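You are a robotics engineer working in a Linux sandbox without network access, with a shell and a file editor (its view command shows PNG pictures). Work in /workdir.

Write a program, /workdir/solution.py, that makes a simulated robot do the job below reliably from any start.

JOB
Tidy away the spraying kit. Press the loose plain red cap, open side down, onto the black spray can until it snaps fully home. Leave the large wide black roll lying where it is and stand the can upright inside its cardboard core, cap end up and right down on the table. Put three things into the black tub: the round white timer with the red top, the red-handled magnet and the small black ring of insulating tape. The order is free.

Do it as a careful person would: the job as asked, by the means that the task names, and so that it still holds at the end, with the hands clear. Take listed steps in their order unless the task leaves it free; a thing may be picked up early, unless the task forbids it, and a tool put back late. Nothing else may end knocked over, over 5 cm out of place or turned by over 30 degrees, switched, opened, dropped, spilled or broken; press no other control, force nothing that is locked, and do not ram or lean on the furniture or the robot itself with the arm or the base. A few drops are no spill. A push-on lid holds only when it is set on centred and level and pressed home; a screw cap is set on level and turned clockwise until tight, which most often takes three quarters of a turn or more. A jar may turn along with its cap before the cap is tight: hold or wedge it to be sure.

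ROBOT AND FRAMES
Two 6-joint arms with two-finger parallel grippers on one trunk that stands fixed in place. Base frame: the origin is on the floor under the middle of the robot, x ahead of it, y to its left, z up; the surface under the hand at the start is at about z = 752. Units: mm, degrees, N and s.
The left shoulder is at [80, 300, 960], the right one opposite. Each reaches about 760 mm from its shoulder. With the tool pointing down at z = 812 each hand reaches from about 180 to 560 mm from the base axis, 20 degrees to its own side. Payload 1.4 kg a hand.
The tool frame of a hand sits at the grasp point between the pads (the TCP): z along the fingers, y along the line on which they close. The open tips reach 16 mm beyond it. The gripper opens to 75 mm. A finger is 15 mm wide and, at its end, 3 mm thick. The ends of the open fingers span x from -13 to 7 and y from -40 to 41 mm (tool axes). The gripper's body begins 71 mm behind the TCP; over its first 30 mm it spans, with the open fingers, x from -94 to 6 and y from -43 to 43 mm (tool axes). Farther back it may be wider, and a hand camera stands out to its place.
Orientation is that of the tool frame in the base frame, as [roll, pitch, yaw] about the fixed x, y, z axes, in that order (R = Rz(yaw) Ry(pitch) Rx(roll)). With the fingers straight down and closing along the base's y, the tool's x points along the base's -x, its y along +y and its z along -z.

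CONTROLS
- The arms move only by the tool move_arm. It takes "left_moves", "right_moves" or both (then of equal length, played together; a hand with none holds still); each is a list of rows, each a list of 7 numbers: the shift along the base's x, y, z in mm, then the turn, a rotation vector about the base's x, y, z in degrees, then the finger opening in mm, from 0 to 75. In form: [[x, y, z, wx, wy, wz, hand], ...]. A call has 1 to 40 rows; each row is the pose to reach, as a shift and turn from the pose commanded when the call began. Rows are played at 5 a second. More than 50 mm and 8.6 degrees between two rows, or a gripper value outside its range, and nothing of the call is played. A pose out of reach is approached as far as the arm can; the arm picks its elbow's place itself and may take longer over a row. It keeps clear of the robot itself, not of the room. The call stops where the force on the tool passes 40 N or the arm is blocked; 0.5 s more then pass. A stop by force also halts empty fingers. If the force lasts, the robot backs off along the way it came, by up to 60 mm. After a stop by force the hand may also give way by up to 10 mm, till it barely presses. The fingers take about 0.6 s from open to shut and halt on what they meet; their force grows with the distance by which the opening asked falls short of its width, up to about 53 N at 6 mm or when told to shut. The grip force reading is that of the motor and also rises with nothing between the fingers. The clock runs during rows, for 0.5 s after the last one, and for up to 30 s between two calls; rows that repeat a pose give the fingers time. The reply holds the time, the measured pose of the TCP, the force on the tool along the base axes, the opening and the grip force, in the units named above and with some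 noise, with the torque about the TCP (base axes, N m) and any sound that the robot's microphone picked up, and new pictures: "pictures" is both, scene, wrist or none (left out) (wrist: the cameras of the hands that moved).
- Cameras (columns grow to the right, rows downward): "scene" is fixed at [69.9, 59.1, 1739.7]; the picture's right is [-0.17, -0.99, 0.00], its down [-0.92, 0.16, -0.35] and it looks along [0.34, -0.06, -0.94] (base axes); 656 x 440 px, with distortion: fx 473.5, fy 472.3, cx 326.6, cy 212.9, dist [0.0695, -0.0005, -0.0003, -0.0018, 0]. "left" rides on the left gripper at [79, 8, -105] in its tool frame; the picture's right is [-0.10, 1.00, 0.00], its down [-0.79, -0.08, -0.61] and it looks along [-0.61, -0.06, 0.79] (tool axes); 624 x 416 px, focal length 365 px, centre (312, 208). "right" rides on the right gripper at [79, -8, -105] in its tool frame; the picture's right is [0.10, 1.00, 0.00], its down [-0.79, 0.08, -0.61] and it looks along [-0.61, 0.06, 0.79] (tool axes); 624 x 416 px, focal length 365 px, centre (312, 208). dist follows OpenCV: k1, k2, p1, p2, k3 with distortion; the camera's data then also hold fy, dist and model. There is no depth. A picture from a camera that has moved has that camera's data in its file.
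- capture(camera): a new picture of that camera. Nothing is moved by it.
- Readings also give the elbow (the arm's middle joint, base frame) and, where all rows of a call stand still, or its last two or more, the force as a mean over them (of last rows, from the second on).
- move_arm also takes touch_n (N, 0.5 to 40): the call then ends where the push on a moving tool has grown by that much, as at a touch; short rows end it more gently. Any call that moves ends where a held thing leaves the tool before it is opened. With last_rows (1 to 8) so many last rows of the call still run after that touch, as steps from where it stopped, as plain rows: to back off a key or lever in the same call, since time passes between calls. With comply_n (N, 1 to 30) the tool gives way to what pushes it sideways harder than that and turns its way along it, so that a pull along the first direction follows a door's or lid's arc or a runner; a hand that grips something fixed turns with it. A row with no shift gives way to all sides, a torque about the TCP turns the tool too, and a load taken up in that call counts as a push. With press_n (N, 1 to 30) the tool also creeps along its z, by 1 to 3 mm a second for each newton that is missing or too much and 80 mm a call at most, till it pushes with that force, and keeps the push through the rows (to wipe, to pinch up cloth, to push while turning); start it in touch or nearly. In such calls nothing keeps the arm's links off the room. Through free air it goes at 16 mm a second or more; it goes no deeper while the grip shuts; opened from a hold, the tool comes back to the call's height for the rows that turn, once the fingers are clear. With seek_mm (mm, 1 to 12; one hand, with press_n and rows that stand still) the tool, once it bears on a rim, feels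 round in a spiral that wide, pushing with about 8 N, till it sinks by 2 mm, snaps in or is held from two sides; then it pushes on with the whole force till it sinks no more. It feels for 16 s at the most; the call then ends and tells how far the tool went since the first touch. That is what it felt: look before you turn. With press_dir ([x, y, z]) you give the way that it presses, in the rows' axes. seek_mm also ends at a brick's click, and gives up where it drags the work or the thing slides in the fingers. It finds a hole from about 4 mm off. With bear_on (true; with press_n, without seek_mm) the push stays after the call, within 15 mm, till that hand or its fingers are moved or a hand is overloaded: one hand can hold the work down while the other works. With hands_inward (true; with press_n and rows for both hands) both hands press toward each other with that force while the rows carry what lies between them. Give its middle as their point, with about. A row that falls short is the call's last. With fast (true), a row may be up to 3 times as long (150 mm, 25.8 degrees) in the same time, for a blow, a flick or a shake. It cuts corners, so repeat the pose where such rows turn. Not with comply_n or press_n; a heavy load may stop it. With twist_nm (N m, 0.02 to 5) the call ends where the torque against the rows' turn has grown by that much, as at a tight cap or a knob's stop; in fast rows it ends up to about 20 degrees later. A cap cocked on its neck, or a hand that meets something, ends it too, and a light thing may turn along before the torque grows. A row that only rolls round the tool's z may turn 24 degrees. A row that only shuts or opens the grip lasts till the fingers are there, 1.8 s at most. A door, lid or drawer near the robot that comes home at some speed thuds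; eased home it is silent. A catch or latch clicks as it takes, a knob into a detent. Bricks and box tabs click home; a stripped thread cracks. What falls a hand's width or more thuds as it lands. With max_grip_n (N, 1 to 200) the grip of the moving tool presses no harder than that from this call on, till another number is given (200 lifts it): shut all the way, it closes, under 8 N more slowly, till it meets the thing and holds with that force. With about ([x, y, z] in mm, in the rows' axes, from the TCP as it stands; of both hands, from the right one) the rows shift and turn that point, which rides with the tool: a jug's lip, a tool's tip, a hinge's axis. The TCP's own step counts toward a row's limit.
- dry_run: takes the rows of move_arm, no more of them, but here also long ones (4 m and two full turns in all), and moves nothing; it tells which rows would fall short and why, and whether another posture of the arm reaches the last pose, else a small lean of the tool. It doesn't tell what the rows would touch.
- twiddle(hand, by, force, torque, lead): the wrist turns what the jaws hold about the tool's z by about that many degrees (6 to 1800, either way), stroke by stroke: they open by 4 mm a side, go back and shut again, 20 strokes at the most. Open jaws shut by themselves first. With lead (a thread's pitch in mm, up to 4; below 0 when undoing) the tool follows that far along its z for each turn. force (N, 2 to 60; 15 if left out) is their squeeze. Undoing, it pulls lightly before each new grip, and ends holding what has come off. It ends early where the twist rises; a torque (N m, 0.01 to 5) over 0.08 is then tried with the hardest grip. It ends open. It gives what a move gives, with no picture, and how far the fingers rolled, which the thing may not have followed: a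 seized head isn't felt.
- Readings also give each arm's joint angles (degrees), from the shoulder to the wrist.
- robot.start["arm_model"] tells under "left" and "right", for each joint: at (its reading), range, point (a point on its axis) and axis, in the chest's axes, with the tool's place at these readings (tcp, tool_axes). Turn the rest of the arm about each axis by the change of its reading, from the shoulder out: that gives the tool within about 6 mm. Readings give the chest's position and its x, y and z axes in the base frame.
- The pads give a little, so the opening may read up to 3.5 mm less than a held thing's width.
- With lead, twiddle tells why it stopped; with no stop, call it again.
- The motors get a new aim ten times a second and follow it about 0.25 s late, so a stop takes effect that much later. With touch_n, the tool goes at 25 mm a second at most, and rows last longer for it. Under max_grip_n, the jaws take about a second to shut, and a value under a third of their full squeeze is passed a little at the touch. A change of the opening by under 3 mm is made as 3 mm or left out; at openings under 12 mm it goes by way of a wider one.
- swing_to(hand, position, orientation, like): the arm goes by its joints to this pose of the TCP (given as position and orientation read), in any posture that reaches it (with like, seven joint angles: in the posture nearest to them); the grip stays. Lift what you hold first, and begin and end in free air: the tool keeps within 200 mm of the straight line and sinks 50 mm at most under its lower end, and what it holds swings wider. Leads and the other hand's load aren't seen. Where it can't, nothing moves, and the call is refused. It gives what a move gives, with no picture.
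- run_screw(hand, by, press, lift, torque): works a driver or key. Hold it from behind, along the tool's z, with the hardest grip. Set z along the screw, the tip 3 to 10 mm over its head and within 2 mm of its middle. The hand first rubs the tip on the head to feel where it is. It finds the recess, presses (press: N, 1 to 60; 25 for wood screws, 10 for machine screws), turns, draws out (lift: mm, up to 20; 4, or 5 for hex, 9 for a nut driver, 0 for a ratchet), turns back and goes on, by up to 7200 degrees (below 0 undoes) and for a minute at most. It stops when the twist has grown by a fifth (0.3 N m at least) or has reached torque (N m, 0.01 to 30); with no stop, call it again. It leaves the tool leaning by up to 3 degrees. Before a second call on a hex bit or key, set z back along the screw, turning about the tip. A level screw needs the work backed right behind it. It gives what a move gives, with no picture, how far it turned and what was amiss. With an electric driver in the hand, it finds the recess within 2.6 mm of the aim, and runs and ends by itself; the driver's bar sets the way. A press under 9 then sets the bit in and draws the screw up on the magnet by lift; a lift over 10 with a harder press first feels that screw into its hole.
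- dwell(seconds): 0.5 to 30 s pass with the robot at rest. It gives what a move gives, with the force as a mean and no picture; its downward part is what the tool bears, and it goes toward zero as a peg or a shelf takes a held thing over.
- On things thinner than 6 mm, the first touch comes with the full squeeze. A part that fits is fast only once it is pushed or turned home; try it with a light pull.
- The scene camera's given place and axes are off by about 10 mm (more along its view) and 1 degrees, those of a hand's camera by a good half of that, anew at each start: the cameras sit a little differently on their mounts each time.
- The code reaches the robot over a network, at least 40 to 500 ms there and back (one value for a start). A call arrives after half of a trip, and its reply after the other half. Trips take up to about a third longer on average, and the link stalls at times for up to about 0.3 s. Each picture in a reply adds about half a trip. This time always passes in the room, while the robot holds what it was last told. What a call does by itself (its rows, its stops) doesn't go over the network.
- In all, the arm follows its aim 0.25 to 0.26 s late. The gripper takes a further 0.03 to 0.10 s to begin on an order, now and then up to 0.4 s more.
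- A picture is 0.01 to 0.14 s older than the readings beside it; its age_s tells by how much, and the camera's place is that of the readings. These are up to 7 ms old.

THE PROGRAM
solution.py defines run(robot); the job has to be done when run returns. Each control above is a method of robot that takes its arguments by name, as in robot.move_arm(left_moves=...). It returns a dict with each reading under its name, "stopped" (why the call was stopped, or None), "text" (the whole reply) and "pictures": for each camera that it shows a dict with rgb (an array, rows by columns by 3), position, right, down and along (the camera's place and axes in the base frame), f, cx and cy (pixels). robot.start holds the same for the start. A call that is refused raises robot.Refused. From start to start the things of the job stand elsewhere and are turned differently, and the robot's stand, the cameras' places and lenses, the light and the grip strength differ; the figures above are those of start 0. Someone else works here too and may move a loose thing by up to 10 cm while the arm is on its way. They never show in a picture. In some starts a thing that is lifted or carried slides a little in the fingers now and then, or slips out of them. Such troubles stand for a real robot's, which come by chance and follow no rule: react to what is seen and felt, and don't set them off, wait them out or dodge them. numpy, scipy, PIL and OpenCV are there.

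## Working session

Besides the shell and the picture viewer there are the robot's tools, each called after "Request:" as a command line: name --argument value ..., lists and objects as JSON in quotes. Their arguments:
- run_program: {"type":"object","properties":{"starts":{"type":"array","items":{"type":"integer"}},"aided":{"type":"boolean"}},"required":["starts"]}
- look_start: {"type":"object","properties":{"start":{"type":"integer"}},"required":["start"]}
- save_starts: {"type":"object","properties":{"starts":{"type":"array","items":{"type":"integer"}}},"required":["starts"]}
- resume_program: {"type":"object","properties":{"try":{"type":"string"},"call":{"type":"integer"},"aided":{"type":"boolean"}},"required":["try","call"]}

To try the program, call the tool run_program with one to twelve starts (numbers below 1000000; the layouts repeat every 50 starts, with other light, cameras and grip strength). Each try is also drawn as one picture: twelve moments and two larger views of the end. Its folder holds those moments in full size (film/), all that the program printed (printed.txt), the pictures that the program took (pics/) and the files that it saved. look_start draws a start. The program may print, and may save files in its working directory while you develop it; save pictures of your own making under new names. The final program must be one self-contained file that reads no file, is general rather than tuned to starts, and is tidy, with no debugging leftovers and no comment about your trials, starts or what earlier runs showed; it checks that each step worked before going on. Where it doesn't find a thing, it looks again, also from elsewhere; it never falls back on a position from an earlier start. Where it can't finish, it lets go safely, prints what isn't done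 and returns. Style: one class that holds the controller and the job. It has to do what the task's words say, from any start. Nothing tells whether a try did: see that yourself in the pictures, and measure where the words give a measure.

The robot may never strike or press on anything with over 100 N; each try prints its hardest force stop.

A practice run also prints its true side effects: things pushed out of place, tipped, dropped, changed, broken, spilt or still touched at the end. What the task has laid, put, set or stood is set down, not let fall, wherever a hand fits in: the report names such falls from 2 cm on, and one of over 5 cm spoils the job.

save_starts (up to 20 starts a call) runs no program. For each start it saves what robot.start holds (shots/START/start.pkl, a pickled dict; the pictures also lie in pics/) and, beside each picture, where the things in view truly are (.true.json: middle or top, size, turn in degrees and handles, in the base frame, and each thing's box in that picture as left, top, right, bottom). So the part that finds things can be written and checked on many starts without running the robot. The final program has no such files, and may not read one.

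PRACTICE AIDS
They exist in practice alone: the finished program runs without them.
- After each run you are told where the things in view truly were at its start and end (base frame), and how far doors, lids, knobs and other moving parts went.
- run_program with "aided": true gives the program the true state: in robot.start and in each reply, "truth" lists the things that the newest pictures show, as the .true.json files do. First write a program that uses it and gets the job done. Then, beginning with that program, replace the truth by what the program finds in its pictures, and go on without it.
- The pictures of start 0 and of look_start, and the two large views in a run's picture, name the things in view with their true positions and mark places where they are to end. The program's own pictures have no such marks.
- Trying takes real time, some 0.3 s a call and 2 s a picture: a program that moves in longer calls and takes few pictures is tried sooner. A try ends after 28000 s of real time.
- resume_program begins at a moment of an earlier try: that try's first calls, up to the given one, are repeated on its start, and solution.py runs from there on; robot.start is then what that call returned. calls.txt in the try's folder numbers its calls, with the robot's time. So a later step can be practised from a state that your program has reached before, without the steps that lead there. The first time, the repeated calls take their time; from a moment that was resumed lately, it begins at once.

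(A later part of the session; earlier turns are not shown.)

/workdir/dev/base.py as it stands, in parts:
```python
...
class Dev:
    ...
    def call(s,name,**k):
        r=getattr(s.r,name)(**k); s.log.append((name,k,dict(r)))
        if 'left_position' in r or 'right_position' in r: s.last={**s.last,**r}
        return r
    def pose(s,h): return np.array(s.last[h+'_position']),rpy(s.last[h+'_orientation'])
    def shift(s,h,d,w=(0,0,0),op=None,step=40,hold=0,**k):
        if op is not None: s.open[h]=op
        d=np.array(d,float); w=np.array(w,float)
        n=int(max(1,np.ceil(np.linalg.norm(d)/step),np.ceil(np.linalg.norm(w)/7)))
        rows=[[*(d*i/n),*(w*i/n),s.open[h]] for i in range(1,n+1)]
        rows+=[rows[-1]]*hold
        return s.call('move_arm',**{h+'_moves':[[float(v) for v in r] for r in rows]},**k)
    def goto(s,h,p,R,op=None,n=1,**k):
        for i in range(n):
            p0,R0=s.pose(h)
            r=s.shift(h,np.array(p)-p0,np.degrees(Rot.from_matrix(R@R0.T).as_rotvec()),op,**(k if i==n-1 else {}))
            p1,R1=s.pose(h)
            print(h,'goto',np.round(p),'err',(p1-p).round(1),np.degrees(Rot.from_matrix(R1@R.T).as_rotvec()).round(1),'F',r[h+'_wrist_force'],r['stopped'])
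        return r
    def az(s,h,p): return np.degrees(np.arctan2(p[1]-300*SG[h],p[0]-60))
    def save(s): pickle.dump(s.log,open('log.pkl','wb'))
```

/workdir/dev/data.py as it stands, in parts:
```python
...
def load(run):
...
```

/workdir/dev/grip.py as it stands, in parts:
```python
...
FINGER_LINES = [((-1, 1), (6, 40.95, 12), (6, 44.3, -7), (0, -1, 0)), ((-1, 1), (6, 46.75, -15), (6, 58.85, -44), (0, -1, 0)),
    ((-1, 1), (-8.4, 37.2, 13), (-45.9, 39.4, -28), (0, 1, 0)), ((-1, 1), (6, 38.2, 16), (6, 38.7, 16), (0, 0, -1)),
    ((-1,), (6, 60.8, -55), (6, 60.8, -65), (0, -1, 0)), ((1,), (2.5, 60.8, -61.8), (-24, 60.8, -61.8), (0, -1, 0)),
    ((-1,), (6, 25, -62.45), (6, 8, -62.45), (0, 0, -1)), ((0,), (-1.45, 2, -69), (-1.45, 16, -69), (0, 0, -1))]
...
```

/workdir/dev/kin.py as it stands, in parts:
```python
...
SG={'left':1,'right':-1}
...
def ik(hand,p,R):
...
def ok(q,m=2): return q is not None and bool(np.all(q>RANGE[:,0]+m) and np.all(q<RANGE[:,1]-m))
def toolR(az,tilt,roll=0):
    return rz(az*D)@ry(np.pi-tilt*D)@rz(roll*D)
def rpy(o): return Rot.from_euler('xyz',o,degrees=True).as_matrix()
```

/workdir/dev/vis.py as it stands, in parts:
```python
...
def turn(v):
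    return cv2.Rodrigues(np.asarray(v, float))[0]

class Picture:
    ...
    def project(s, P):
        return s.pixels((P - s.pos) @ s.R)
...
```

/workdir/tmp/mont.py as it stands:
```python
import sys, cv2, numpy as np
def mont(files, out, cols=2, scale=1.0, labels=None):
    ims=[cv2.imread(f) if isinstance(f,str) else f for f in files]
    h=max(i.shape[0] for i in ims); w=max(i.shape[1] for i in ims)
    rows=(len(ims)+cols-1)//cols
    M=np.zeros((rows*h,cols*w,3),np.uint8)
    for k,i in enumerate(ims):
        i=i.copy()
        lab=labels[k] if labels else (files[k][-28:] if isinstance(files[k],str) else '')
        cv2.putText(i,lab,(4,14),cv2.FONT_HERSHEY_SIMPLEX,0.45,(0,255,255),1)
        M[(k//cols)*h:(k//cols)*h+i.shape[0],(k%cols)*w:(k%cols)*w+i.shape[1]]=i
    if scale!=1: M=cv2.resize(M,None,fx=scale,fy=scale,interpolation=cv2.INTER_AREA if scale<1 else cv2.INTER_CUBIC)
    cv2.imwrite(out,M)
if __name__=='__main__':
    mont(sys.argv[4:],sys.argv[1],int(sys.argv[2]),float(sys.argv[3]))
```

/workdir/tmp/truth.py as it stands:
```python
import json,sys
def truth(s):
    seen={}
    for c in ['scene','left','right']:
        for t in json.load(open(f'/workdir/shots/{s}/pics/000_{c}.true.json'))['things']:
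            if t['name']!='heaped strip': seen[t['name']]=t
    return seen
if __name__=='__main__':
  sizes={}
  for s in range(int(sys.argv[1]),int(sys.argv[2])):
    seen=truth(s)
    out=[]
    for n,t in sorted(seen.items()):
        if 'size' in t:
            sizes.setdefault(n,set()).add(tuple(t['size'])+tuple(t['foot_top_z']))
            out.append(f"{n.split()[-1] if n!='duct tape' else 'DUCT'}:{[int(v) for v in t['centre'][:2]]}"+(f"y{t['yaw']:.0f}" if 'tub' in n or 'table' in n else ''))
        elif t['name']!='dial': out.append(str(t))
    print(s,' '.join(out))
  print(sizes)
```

View /workdir/tmp/m1.png

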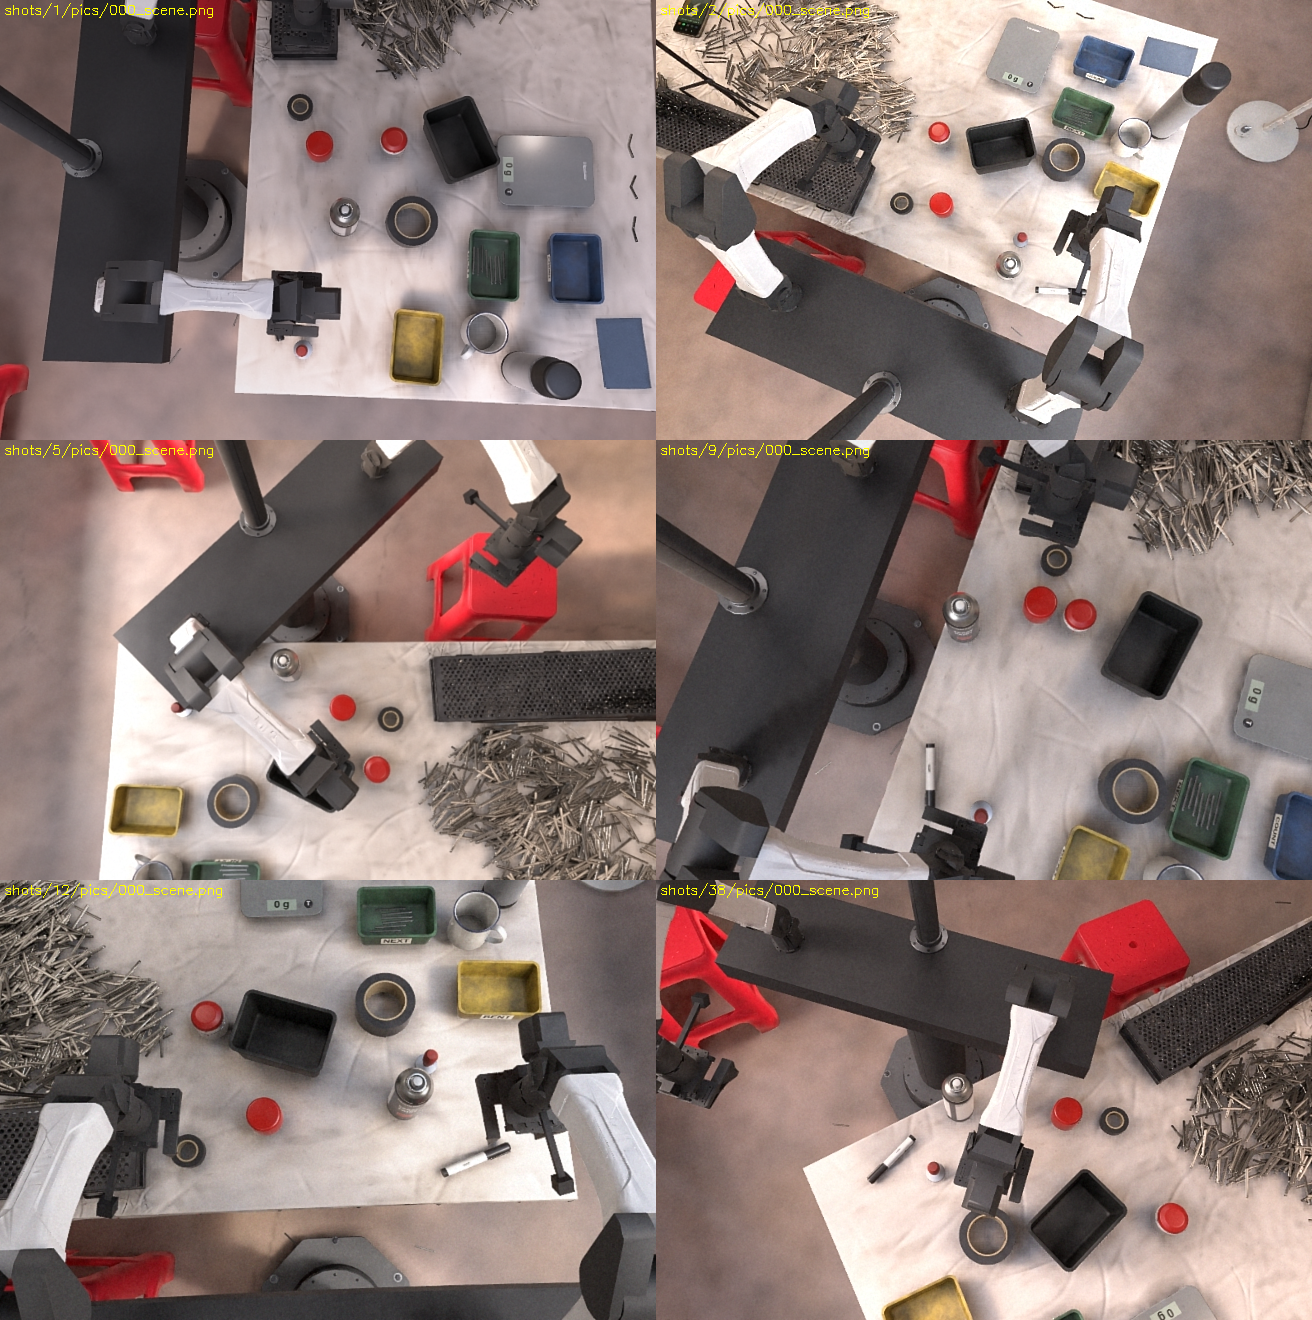

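```bash
cd /workdir; cat > dev/e3.py <<'EOF'
def run(robot):
    d=Dev(robot)
    try:
        for h in SG:
            p,R=d.pose(h); d.goto(h,[p[0]-40,p[1],1020],toolR(0,15))
        d.goto('right',[420,-170,1080],toolR(60,50))
        d.goto('right',[420,-130,1080],toolR(90,50))
        d.goto('left',[440,190,1000],toolR(0,20)); d.shift('right',[0,0,0],hold=2,pictures='both')
        d.goto('left',[440,190,1000],toolR(-60,0)); d.shift('right',[0,0,0],hold=2,pictures='wrist')
        d.goto('left',[440,190,1000],toolR(-90,0)); d.shift('right',[0,0,0],hold=2,pictures='wrist')
        d.goto('left',[440,190,1000],toolR(90,0)) if 0 else None
        d.goto('left',[440,190,1000],toolR(0,0))
        d.goto('left',[440,190,1000],toolR(80,0)); d.shift('left',[0,0,0],op=10,hold=3); d.shift('right',[0,0,0],hold=2,pictures='wrist')
        d.goto('left',[300,300,1020],toolR(0,15))
        d.goto('right',[300,-300,1020],toolR(0,15))
        for h in SG: d.goto(h,[230,300*SG[h],1060],toolR(0,10))
        d.call('capture',camera='scene')
        for z in (800,850,900,950,1000):
          for y in (0,-150,-300,-450):
            out=[]
            for x in (260,230,200,170,140,110):
                p0,R0=d.pose('right'); R=toolR(d.az('right',[x,y]),0)
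                if not ok(ik('right',[x,y,z],R)): out.append('ik'); continue
                r=robot.dry_run(right_moves=[[0,0,0,0,0,0,75.],[*map(float,np.array([330,y,z])-p0),*map(float,np.degrees(Rot.from_matrix(R@R0.T).as_rotvec())),75.],[*map(float,np.array([x,y,z])-p0),*map(float,np.degrees(Rot.from_matrix(R@R0.T).as_rotvec())),75.]])
                out.append(r['text'])
            open('dry.txt','a').write(f'{z} {y} {out}\n')
    finally:
        d.save()
EOF
cat dev/kin.py dev/base.py dev/e3.py | sed 's/^            print(h,.goto.*$/            pass/' > solution.py; python -c "import solution"
```

```text
(no output)
```

Request:
run_program --starts '[1]'

```text
start 1: the program ran to its end; ended at 73 s after 135 calls; force stops 0; side effects: none; picture: runs/005_start1/film.png
truly, at the start (base frame, mm): spray can middle [532.0, -108.0, 839.0], turned -162.0 degrees; work table middle [785.0, 350.0, 375.0], turned -90.0 degrees; insulating tape middle [419.0, 171.0, 759.0], turned 12.0 degrees; plastic tub middle [791.0, 82.0, 792.0], turned -67.0 degrees; pick-up magnet middle [449.0, -401.0, 785.0], turned -78.0 degrees; kitchen timer middle [643.0, 84.0, 767.0], turned 65.0 degrees; marker pen middle [375.0, -320.0, 759.0], turned -70.0 degrees; heaped strip middle [538.0, 401.0, 758.0], turned -58.0 degrees; heaped strip middle [572.0, 355.0, 756.0], turned -54.0 degrees; heaped strip middle [565.0, 381.0, 756.0], turned -30.0 degrees; heaped strip middle [578.0, 359.0, 758.0], turned -36.0 degrees; heaped strip middle [517.0, 447.0, 753.0], turned -85.0 degrees; heaped strip middle [533.0, 449.0, 771.0], turned -74.0 degrees; heaped strip middle [541.0, 444.0, 773.0], turned -74.0 degrees; heaped strip middle [573.0, 370.0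, 751.0], turned -52.0 degrees; heaped strip middle [543.0, 441.0, 771.0], turned -73.0 degrees
truly, at the end (base frame, mm): spray can middle [532.0, -108.0, 839.0], turned -162.0 degrees; work table middle [785.0, 350.0, 375.0], turned -90.0 degrees; insulating tape middle [419.0, 171.0, 759.0], turned 12.0 degrees; plastic tub middle [791.0, 82.0, 792.0], turned -67.0 degrees; pick-up magnet middle [449.0, -401.0, 785.0], turned -78.0 degrees; kitchen timer middle [643.0, 84.0, 767.0], turned 65.0 degrees; marker pen middle [375.0, -320.0, 759.0], turned -70.0 degrees; coating rack middle [415.0, 612.0, 1156.0], turned 2.0 degrees; lid middle [470.0, 70.0, 776.0], turned -90.0 degrees; heaped strip middle [538.0, 401.0, 758.0], turned -58.0 degrees; heaped strip middle [533.0, 449.0, 771.0], turned -74.0 degrees; heaped strip middle [517.0, 447.0, 753.0], turned -85.0 degrees; heaped strip middle [541.0, 444.0, 773.0], turned -74.0 degrees; heaped strip middle [539.0, 447.0, 768.0], turned -77.0 degrees; heaped strip middle [543.0, 441.0, 771.0], turned -73.0 degrees
truly, parts that move: dial turns from 0 (shut) to 355 (open) degrees: 0 at the start, 0 to 0 on the way, 0 at the end
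```

```bash
cd /workdir; ls runs/005_start1/pics | grep png; python - <<'EOF'
import re,sys
for l in open('runs/005_start1/dry.txt'):
    z,y,rest=l.split(' ',2); o=eval(rest)
    print(z,y,[re.sub(r'\s+',' ',t)[-70:] if 'itself' in t or 'short: [' in t else t[:6] for t in o])
    
EOF
head -c 900 runs/005_start1/dry.txt; python tmp/mont.py tmp/m1.png 2 1 $(ls runs/005_start1/pics/*right.png | tail -4) $(ls runs/005_start1/pics/*scene.png | tail -2)
```

```text
000_left.png
000_right.png
000_scene.png
007_right.png
007_scene.png
009_right.png
012_right.png
017_right.png
023_scene.png
800 0 ['every ', 'every ', 'right ', 'right ', 'right ', 'right ']
800 -150 ['every ', 'every ', 'right ', 'right ', 'right ', 'right ']
800 -300 ['every ', 'every ', 'right ', 'right ', 'right ', 'right ']
800 -450 ['every ', 'every ', 'every ', 'every ', 'every ', 'right ']
850 0 ['every ', 'every ', 'right ', 'right ', 'right ', 'right ']
850 -150 ['every ', 'every ', 'every ', 'right ', 'right ', 'right ']
850 -300 ['every ', 'every ', 'right ', 'right ', 'right ', 'right ']
850 -450 ['every ', 'every ', 'every ', 'every ', 'every ', 'right ']
900 0 ['every ', 'every ', 'every ', 'every ', 'every ', 'every ']
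900 -150 ['every ', 'every ', 'every ', 'every ', 'every ', 'every ']
900 -300 ['every ', 'every ', 'right ', 'right ', 'right ', 'right ']
900 -450 ['every ', 'every ', 'every ', 'every ', 'every ', 'every ']
950 0 ['every ', 'every ', 'every ', 'every ', 'every ', 'every ']
950 -150 ['every ', 'every ', 'every ', 'every ', 'every ', 'every ']
950 -300 ['every ', 'every ', 'every ', 'every ', 'right ', 'right ']
950 -450 ['every ', 'every ', 'every ', 'every ', 'every ', 'every ']
1000 0 ['ik', 'ik', 'right ', 'right ', 'right ', 'right ']
1000 -150 ['every ', 'every ', 'every ', 'every ', 'every ', 'every ']
1000 -300 ['every ', 'every ', 'every ', 'every ', 'ik', 'ik']
1000 -450 ['every ', 'every ', 'every ', 'every ', 'every ', 'every ']
800 0 ['every row is in reach', 'every row is in reach', "right hand would fall short: row 3 (row 3: the arm would meet the robot's body; short by 23.0 mm and 0.0 degrees; no clear posture reaches the last pose from here)", "right hand would fall short: row 3 (row 3: the arm would meet the robot's body; short by 55.0 mm and 0.0 degrees; no clear posture reaches the last pose from here)", "right hand would fall short: row 3 (row 3: the arm would meet the robot's body; short by 86.0 mm and 0.0 degrees; no clear posture reaches the last pose from here)", "right hand would fall short: row 3 (row 3: the arm would meet the robot's body; short by 118.0 mm and 0.0 degrees; no clear posture reaches the last pose from here)"]
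800 -150 ['every row is in reach', 'every row is in reach', "right hand would fall short: row 3 (row 3: the arm would meet the robot's body; short by 14.0 mm and 0.0 degrees;
```

View /workdir/tmp/m1.png

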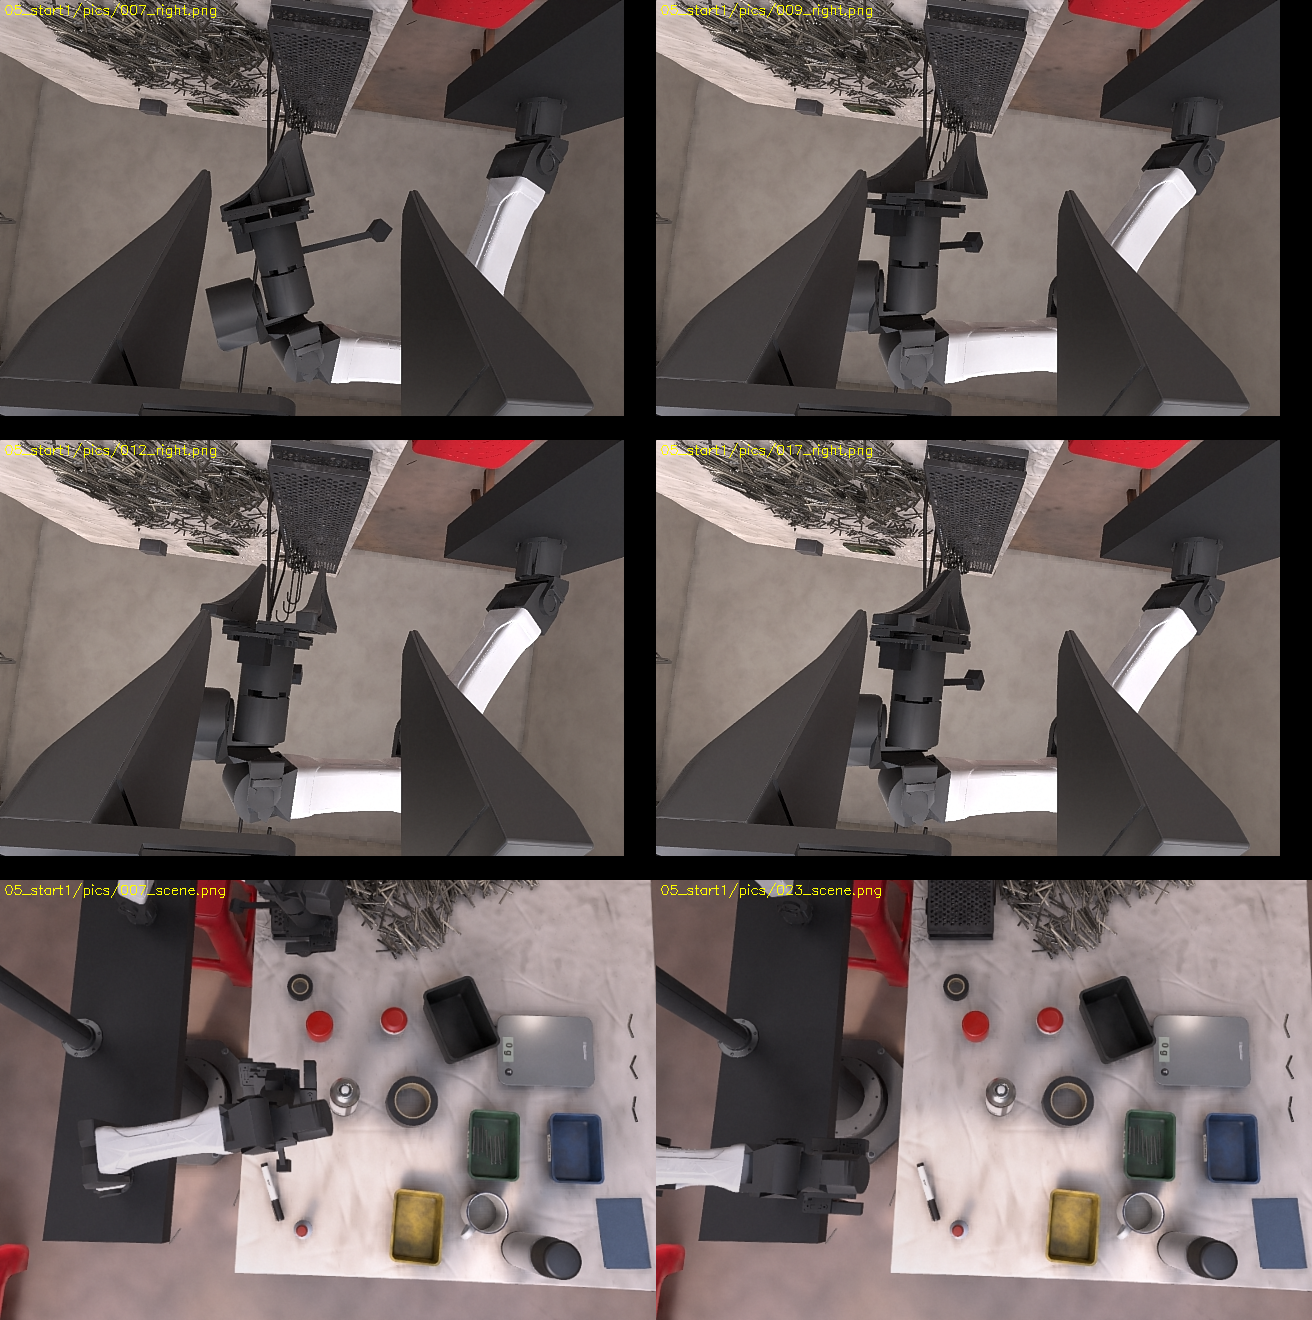

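```bash
cd /workdir; cat > tmp/ov.py <<'EOF'
import sys; sys.path.insert(0,'/workdir/dev')
from data import *
from grip import *
from mont import mont
vs=[v for v in load('005_start1') if v['cam']=='right'][1:]
ims=[]
for v,(du,dv,rl) in zip([vs[0],vs[2]],[(0,0,0),(0,0,0)]):
    pic=Picture(v['pic']); L=v['last']; p=np.array(L['left_position']); R=rpy(L['left_orientation'])
    if len(sys.argv)>1:
        a=eval(sys.argv[1])[len(ims)]; pic.R=pic.R@turn([a[1]/365,-a[0]/365,0]); R=turn(pic.R[:,2]*a[2]*D)@R
    s=3; im=cv2.resize(np.clip(255*(v['pic']['rgb'][...,::-1]/255.)**0.6,0,255).astype(np.uint8),None,fx=s,fy=s,interpolation=cv2.INTER_CUBIC)
    side=len(ims)==0
    for a in range(-140,101,20) if side else range(-60,61,20):
        for z in range(-280,21,20):
            P=np.array([a,0,z] if side else [-44,a,z],float); u,w=((pic.project(p+R@P)+.5)*s).astype(int)
            cv2.circle(im,(u,w),3 if a%100==0 and z%100==0 else 1,(0,255,0) if a or z else (0,0,255),-1)
    for l in FINGER_LINES[:3]:
        for sg in (-1,1):
            A=[((pic.project(p+R@(np.array(e)*[1,sg,1]))+.5)*s).astype(int) for e in l[1:3]]; cv2.line(im,tuple(map(int,A[0])),tuple(map(int,A[1])),(255,255,0),1)
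    u,w=((pic.project(p+R@[79,8,-105])+.5)*s).astype(int); cv2.circle(im,(u,w),3,(255,0,255),-1)
    ims.append(im[110*s:400*s,185*s:405*s])
mont(ims,'/workdir/tmp/m1.png',2)
EOF
python tmp/ov.py; python - <<'EOF'
import re
for l in open('/workdir/runs/005_start1/dry.txt'):
    z,y,rest=l.split(' ',2); o=eval(rest)
    print(z,y,[(x,)+re.findall(r'\(row \d: ([^;]*); short by ([\d.]+)',t)[0] for x,t in zip((260,230,200,170,140,110),o) if 'short by' in t][:1])
EOF
```

```text
800 0 [(200, "the arm would meet the robot's body", '23.0')]
800 -150 [(200, "the arm would meet the robot's body", '14.0')]
800 -300 [(200, "the arm would meet the robot's body", '20.0')]
800 -450 [(110, "the arm would meet the robot's body", '15.0')]
850 0 [(200, "the arm would meet the robot's body", '5.0')]
850 -150 [(170, "the arm would meet the robot's body", '32.0')]
850 -300 [(200, "the arm would meet the robot's body", '27.0')]
850 -450 [(110, "the arm would meet the robot's body", '15.0')]
900 0 []
900 -150 []
900 -300 [(200, "the arm would meet the robot's body", '11.0')]
900 -450 []
950 0 []
950 -150 []
950 -300 [(140, "the arm would meet the robot's body", '18.0')]
950 -450 []
1000 0 [(200, 'joint 4 at its end (1 is at the shoulder)', '59.0')]
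1000 -150 []
1000 -300 []
1000 -450 []
```

View /workdir/tmp/m1.png

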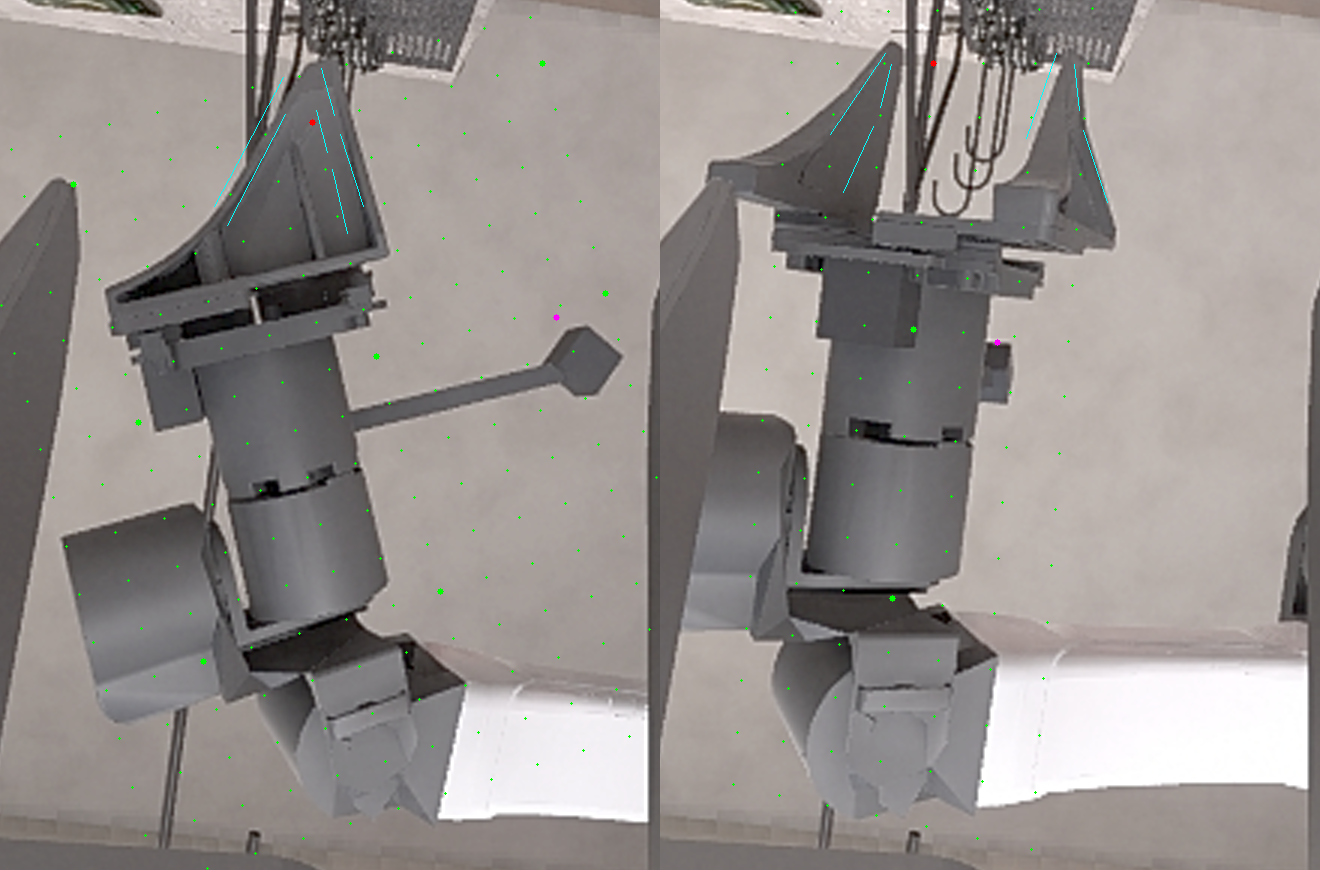

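```bash
cd /workdir
python - <<'EOF'
import sys; sys.path.insert(0,'tmp'); sys.path.insert(0,'dev')
from truth import truth
import numpy as np, pickle
seen={}
for s in range(40):
    t=truth(s); tb=t['work table']
    if abs(tb['yaw']+90)>1: continue
    for n,v in t.items():
        if 'size' in v: seen.setdefault(n,[]).append((v['centre'][0]-tb['centre'][0],v['centre'][1]-tb['centre'][1],*v['size'],*v['foot_top_z']))
for run in ('003_start0','004_start3','004_start8','004_start16'):
    log=pickle.load(open(f'runs/{run}/log.pkl','rb')); tb=[t for t in log[0][2]['truth'] if t['name']=='work table'][0]
    for n,k,r in log:
        for v in r.get('truth',[]):
            if 'size' in v and 'strip' not in v['name']: seen.setdefault(v['name'],[]).append((v['centre'][0]-tb['centre'][0],v['centre'][1]-tb['centre'][1],*v['size'],*v['foot_top_z']))
for n,v in seen.items():
    v=np.array(v); print(n,len(v),v[:,:2].min(0),v[:,:2].max(0),v[0,2:])
EOF
```

```text
spray can 376 [-454. -545.] [-225. -366.] [ 66.  66. 179. 750. 929.]
work table 376 [0. 0.] [0. 0.] [1700.  970.  750.    0.  750.]
insulating tape 376 [-429. -251.] [-206. -125.] [ 62.  62.  19. 750. 769.]
plastic tub 376 [-204. -458.] [  13. -254.] [170. 115.  85. 750. 835.]
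pick-up magnet 376 [-427. -768.] [-189. -495.] [ 42.  42.  71. 750. 821.]
kitchen timer 376 [-292. -280.] [ -17. -152.] [ 62.  62.  34. 750. 784.]
marker pen 316 [-410. -670.] [-410. -670.] [135.  20.  18. 750. 768.]
duct tape 303 [-275. -676.] [-120. -523.] [115. 115.  48. 750. 798.]
lid 317 [-315. -280.] [-315. -280.] [ 66.  66.  51. 750. 801.]
reject tub 181 [ -85. -735.] [ -85. -735.] [150. 105.  50. 750. 800.]
enamel mug 65 [  50. -710.] [  50. -710.] [118.  86.  80. 750. 830.]
coating rack 15 [-370.  262.] [-370.  262.] [ 177.  635.  811.  750. 1561.]
top-up tub 2 [  85. -550.] [  85. -550.] [150. 105.  50. 750. 800.]
```

```bash
cd /workdir; python - <<'EOF'
import sys; sys.path.insert(0,'tmp'); sys.path.insert(0,'dev')
from data import *
from mont import mont
ims=[]
for run in ('003_start0','004_start3','004_start8','004_start16'):
    c=[]
    for v in load(run):
        if v['cam']=='scene': continue
        pic=Picture(v['pic']); p=v['things']['can'][0]+[0,0,140]; uv=pic.project(p); d=np.linalg.norm(p-pic.pos)
        if 100<uv[0]<520 and 90<uv[1]<200 and (p-pic.pos)@pic.R[:,2]>0: c.append((d,uv,v))
    c.sort(key=lambda a:a[0])
    for d,uv,v in (c[0],c[len(c)//2]):
        r=int(365*75/d); im=cv2.getRectSubPix(np.ascontiguousarray(v['pic']['rgb'][...,::-1]),(2*r,2*r),tuple(map(float,uv))); ims.append(cv2.resize(im,(280,280))[::-1,::-1])
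mont(ims,'tmp/m1.png',4)
EOF
```

```text
(no output)
```

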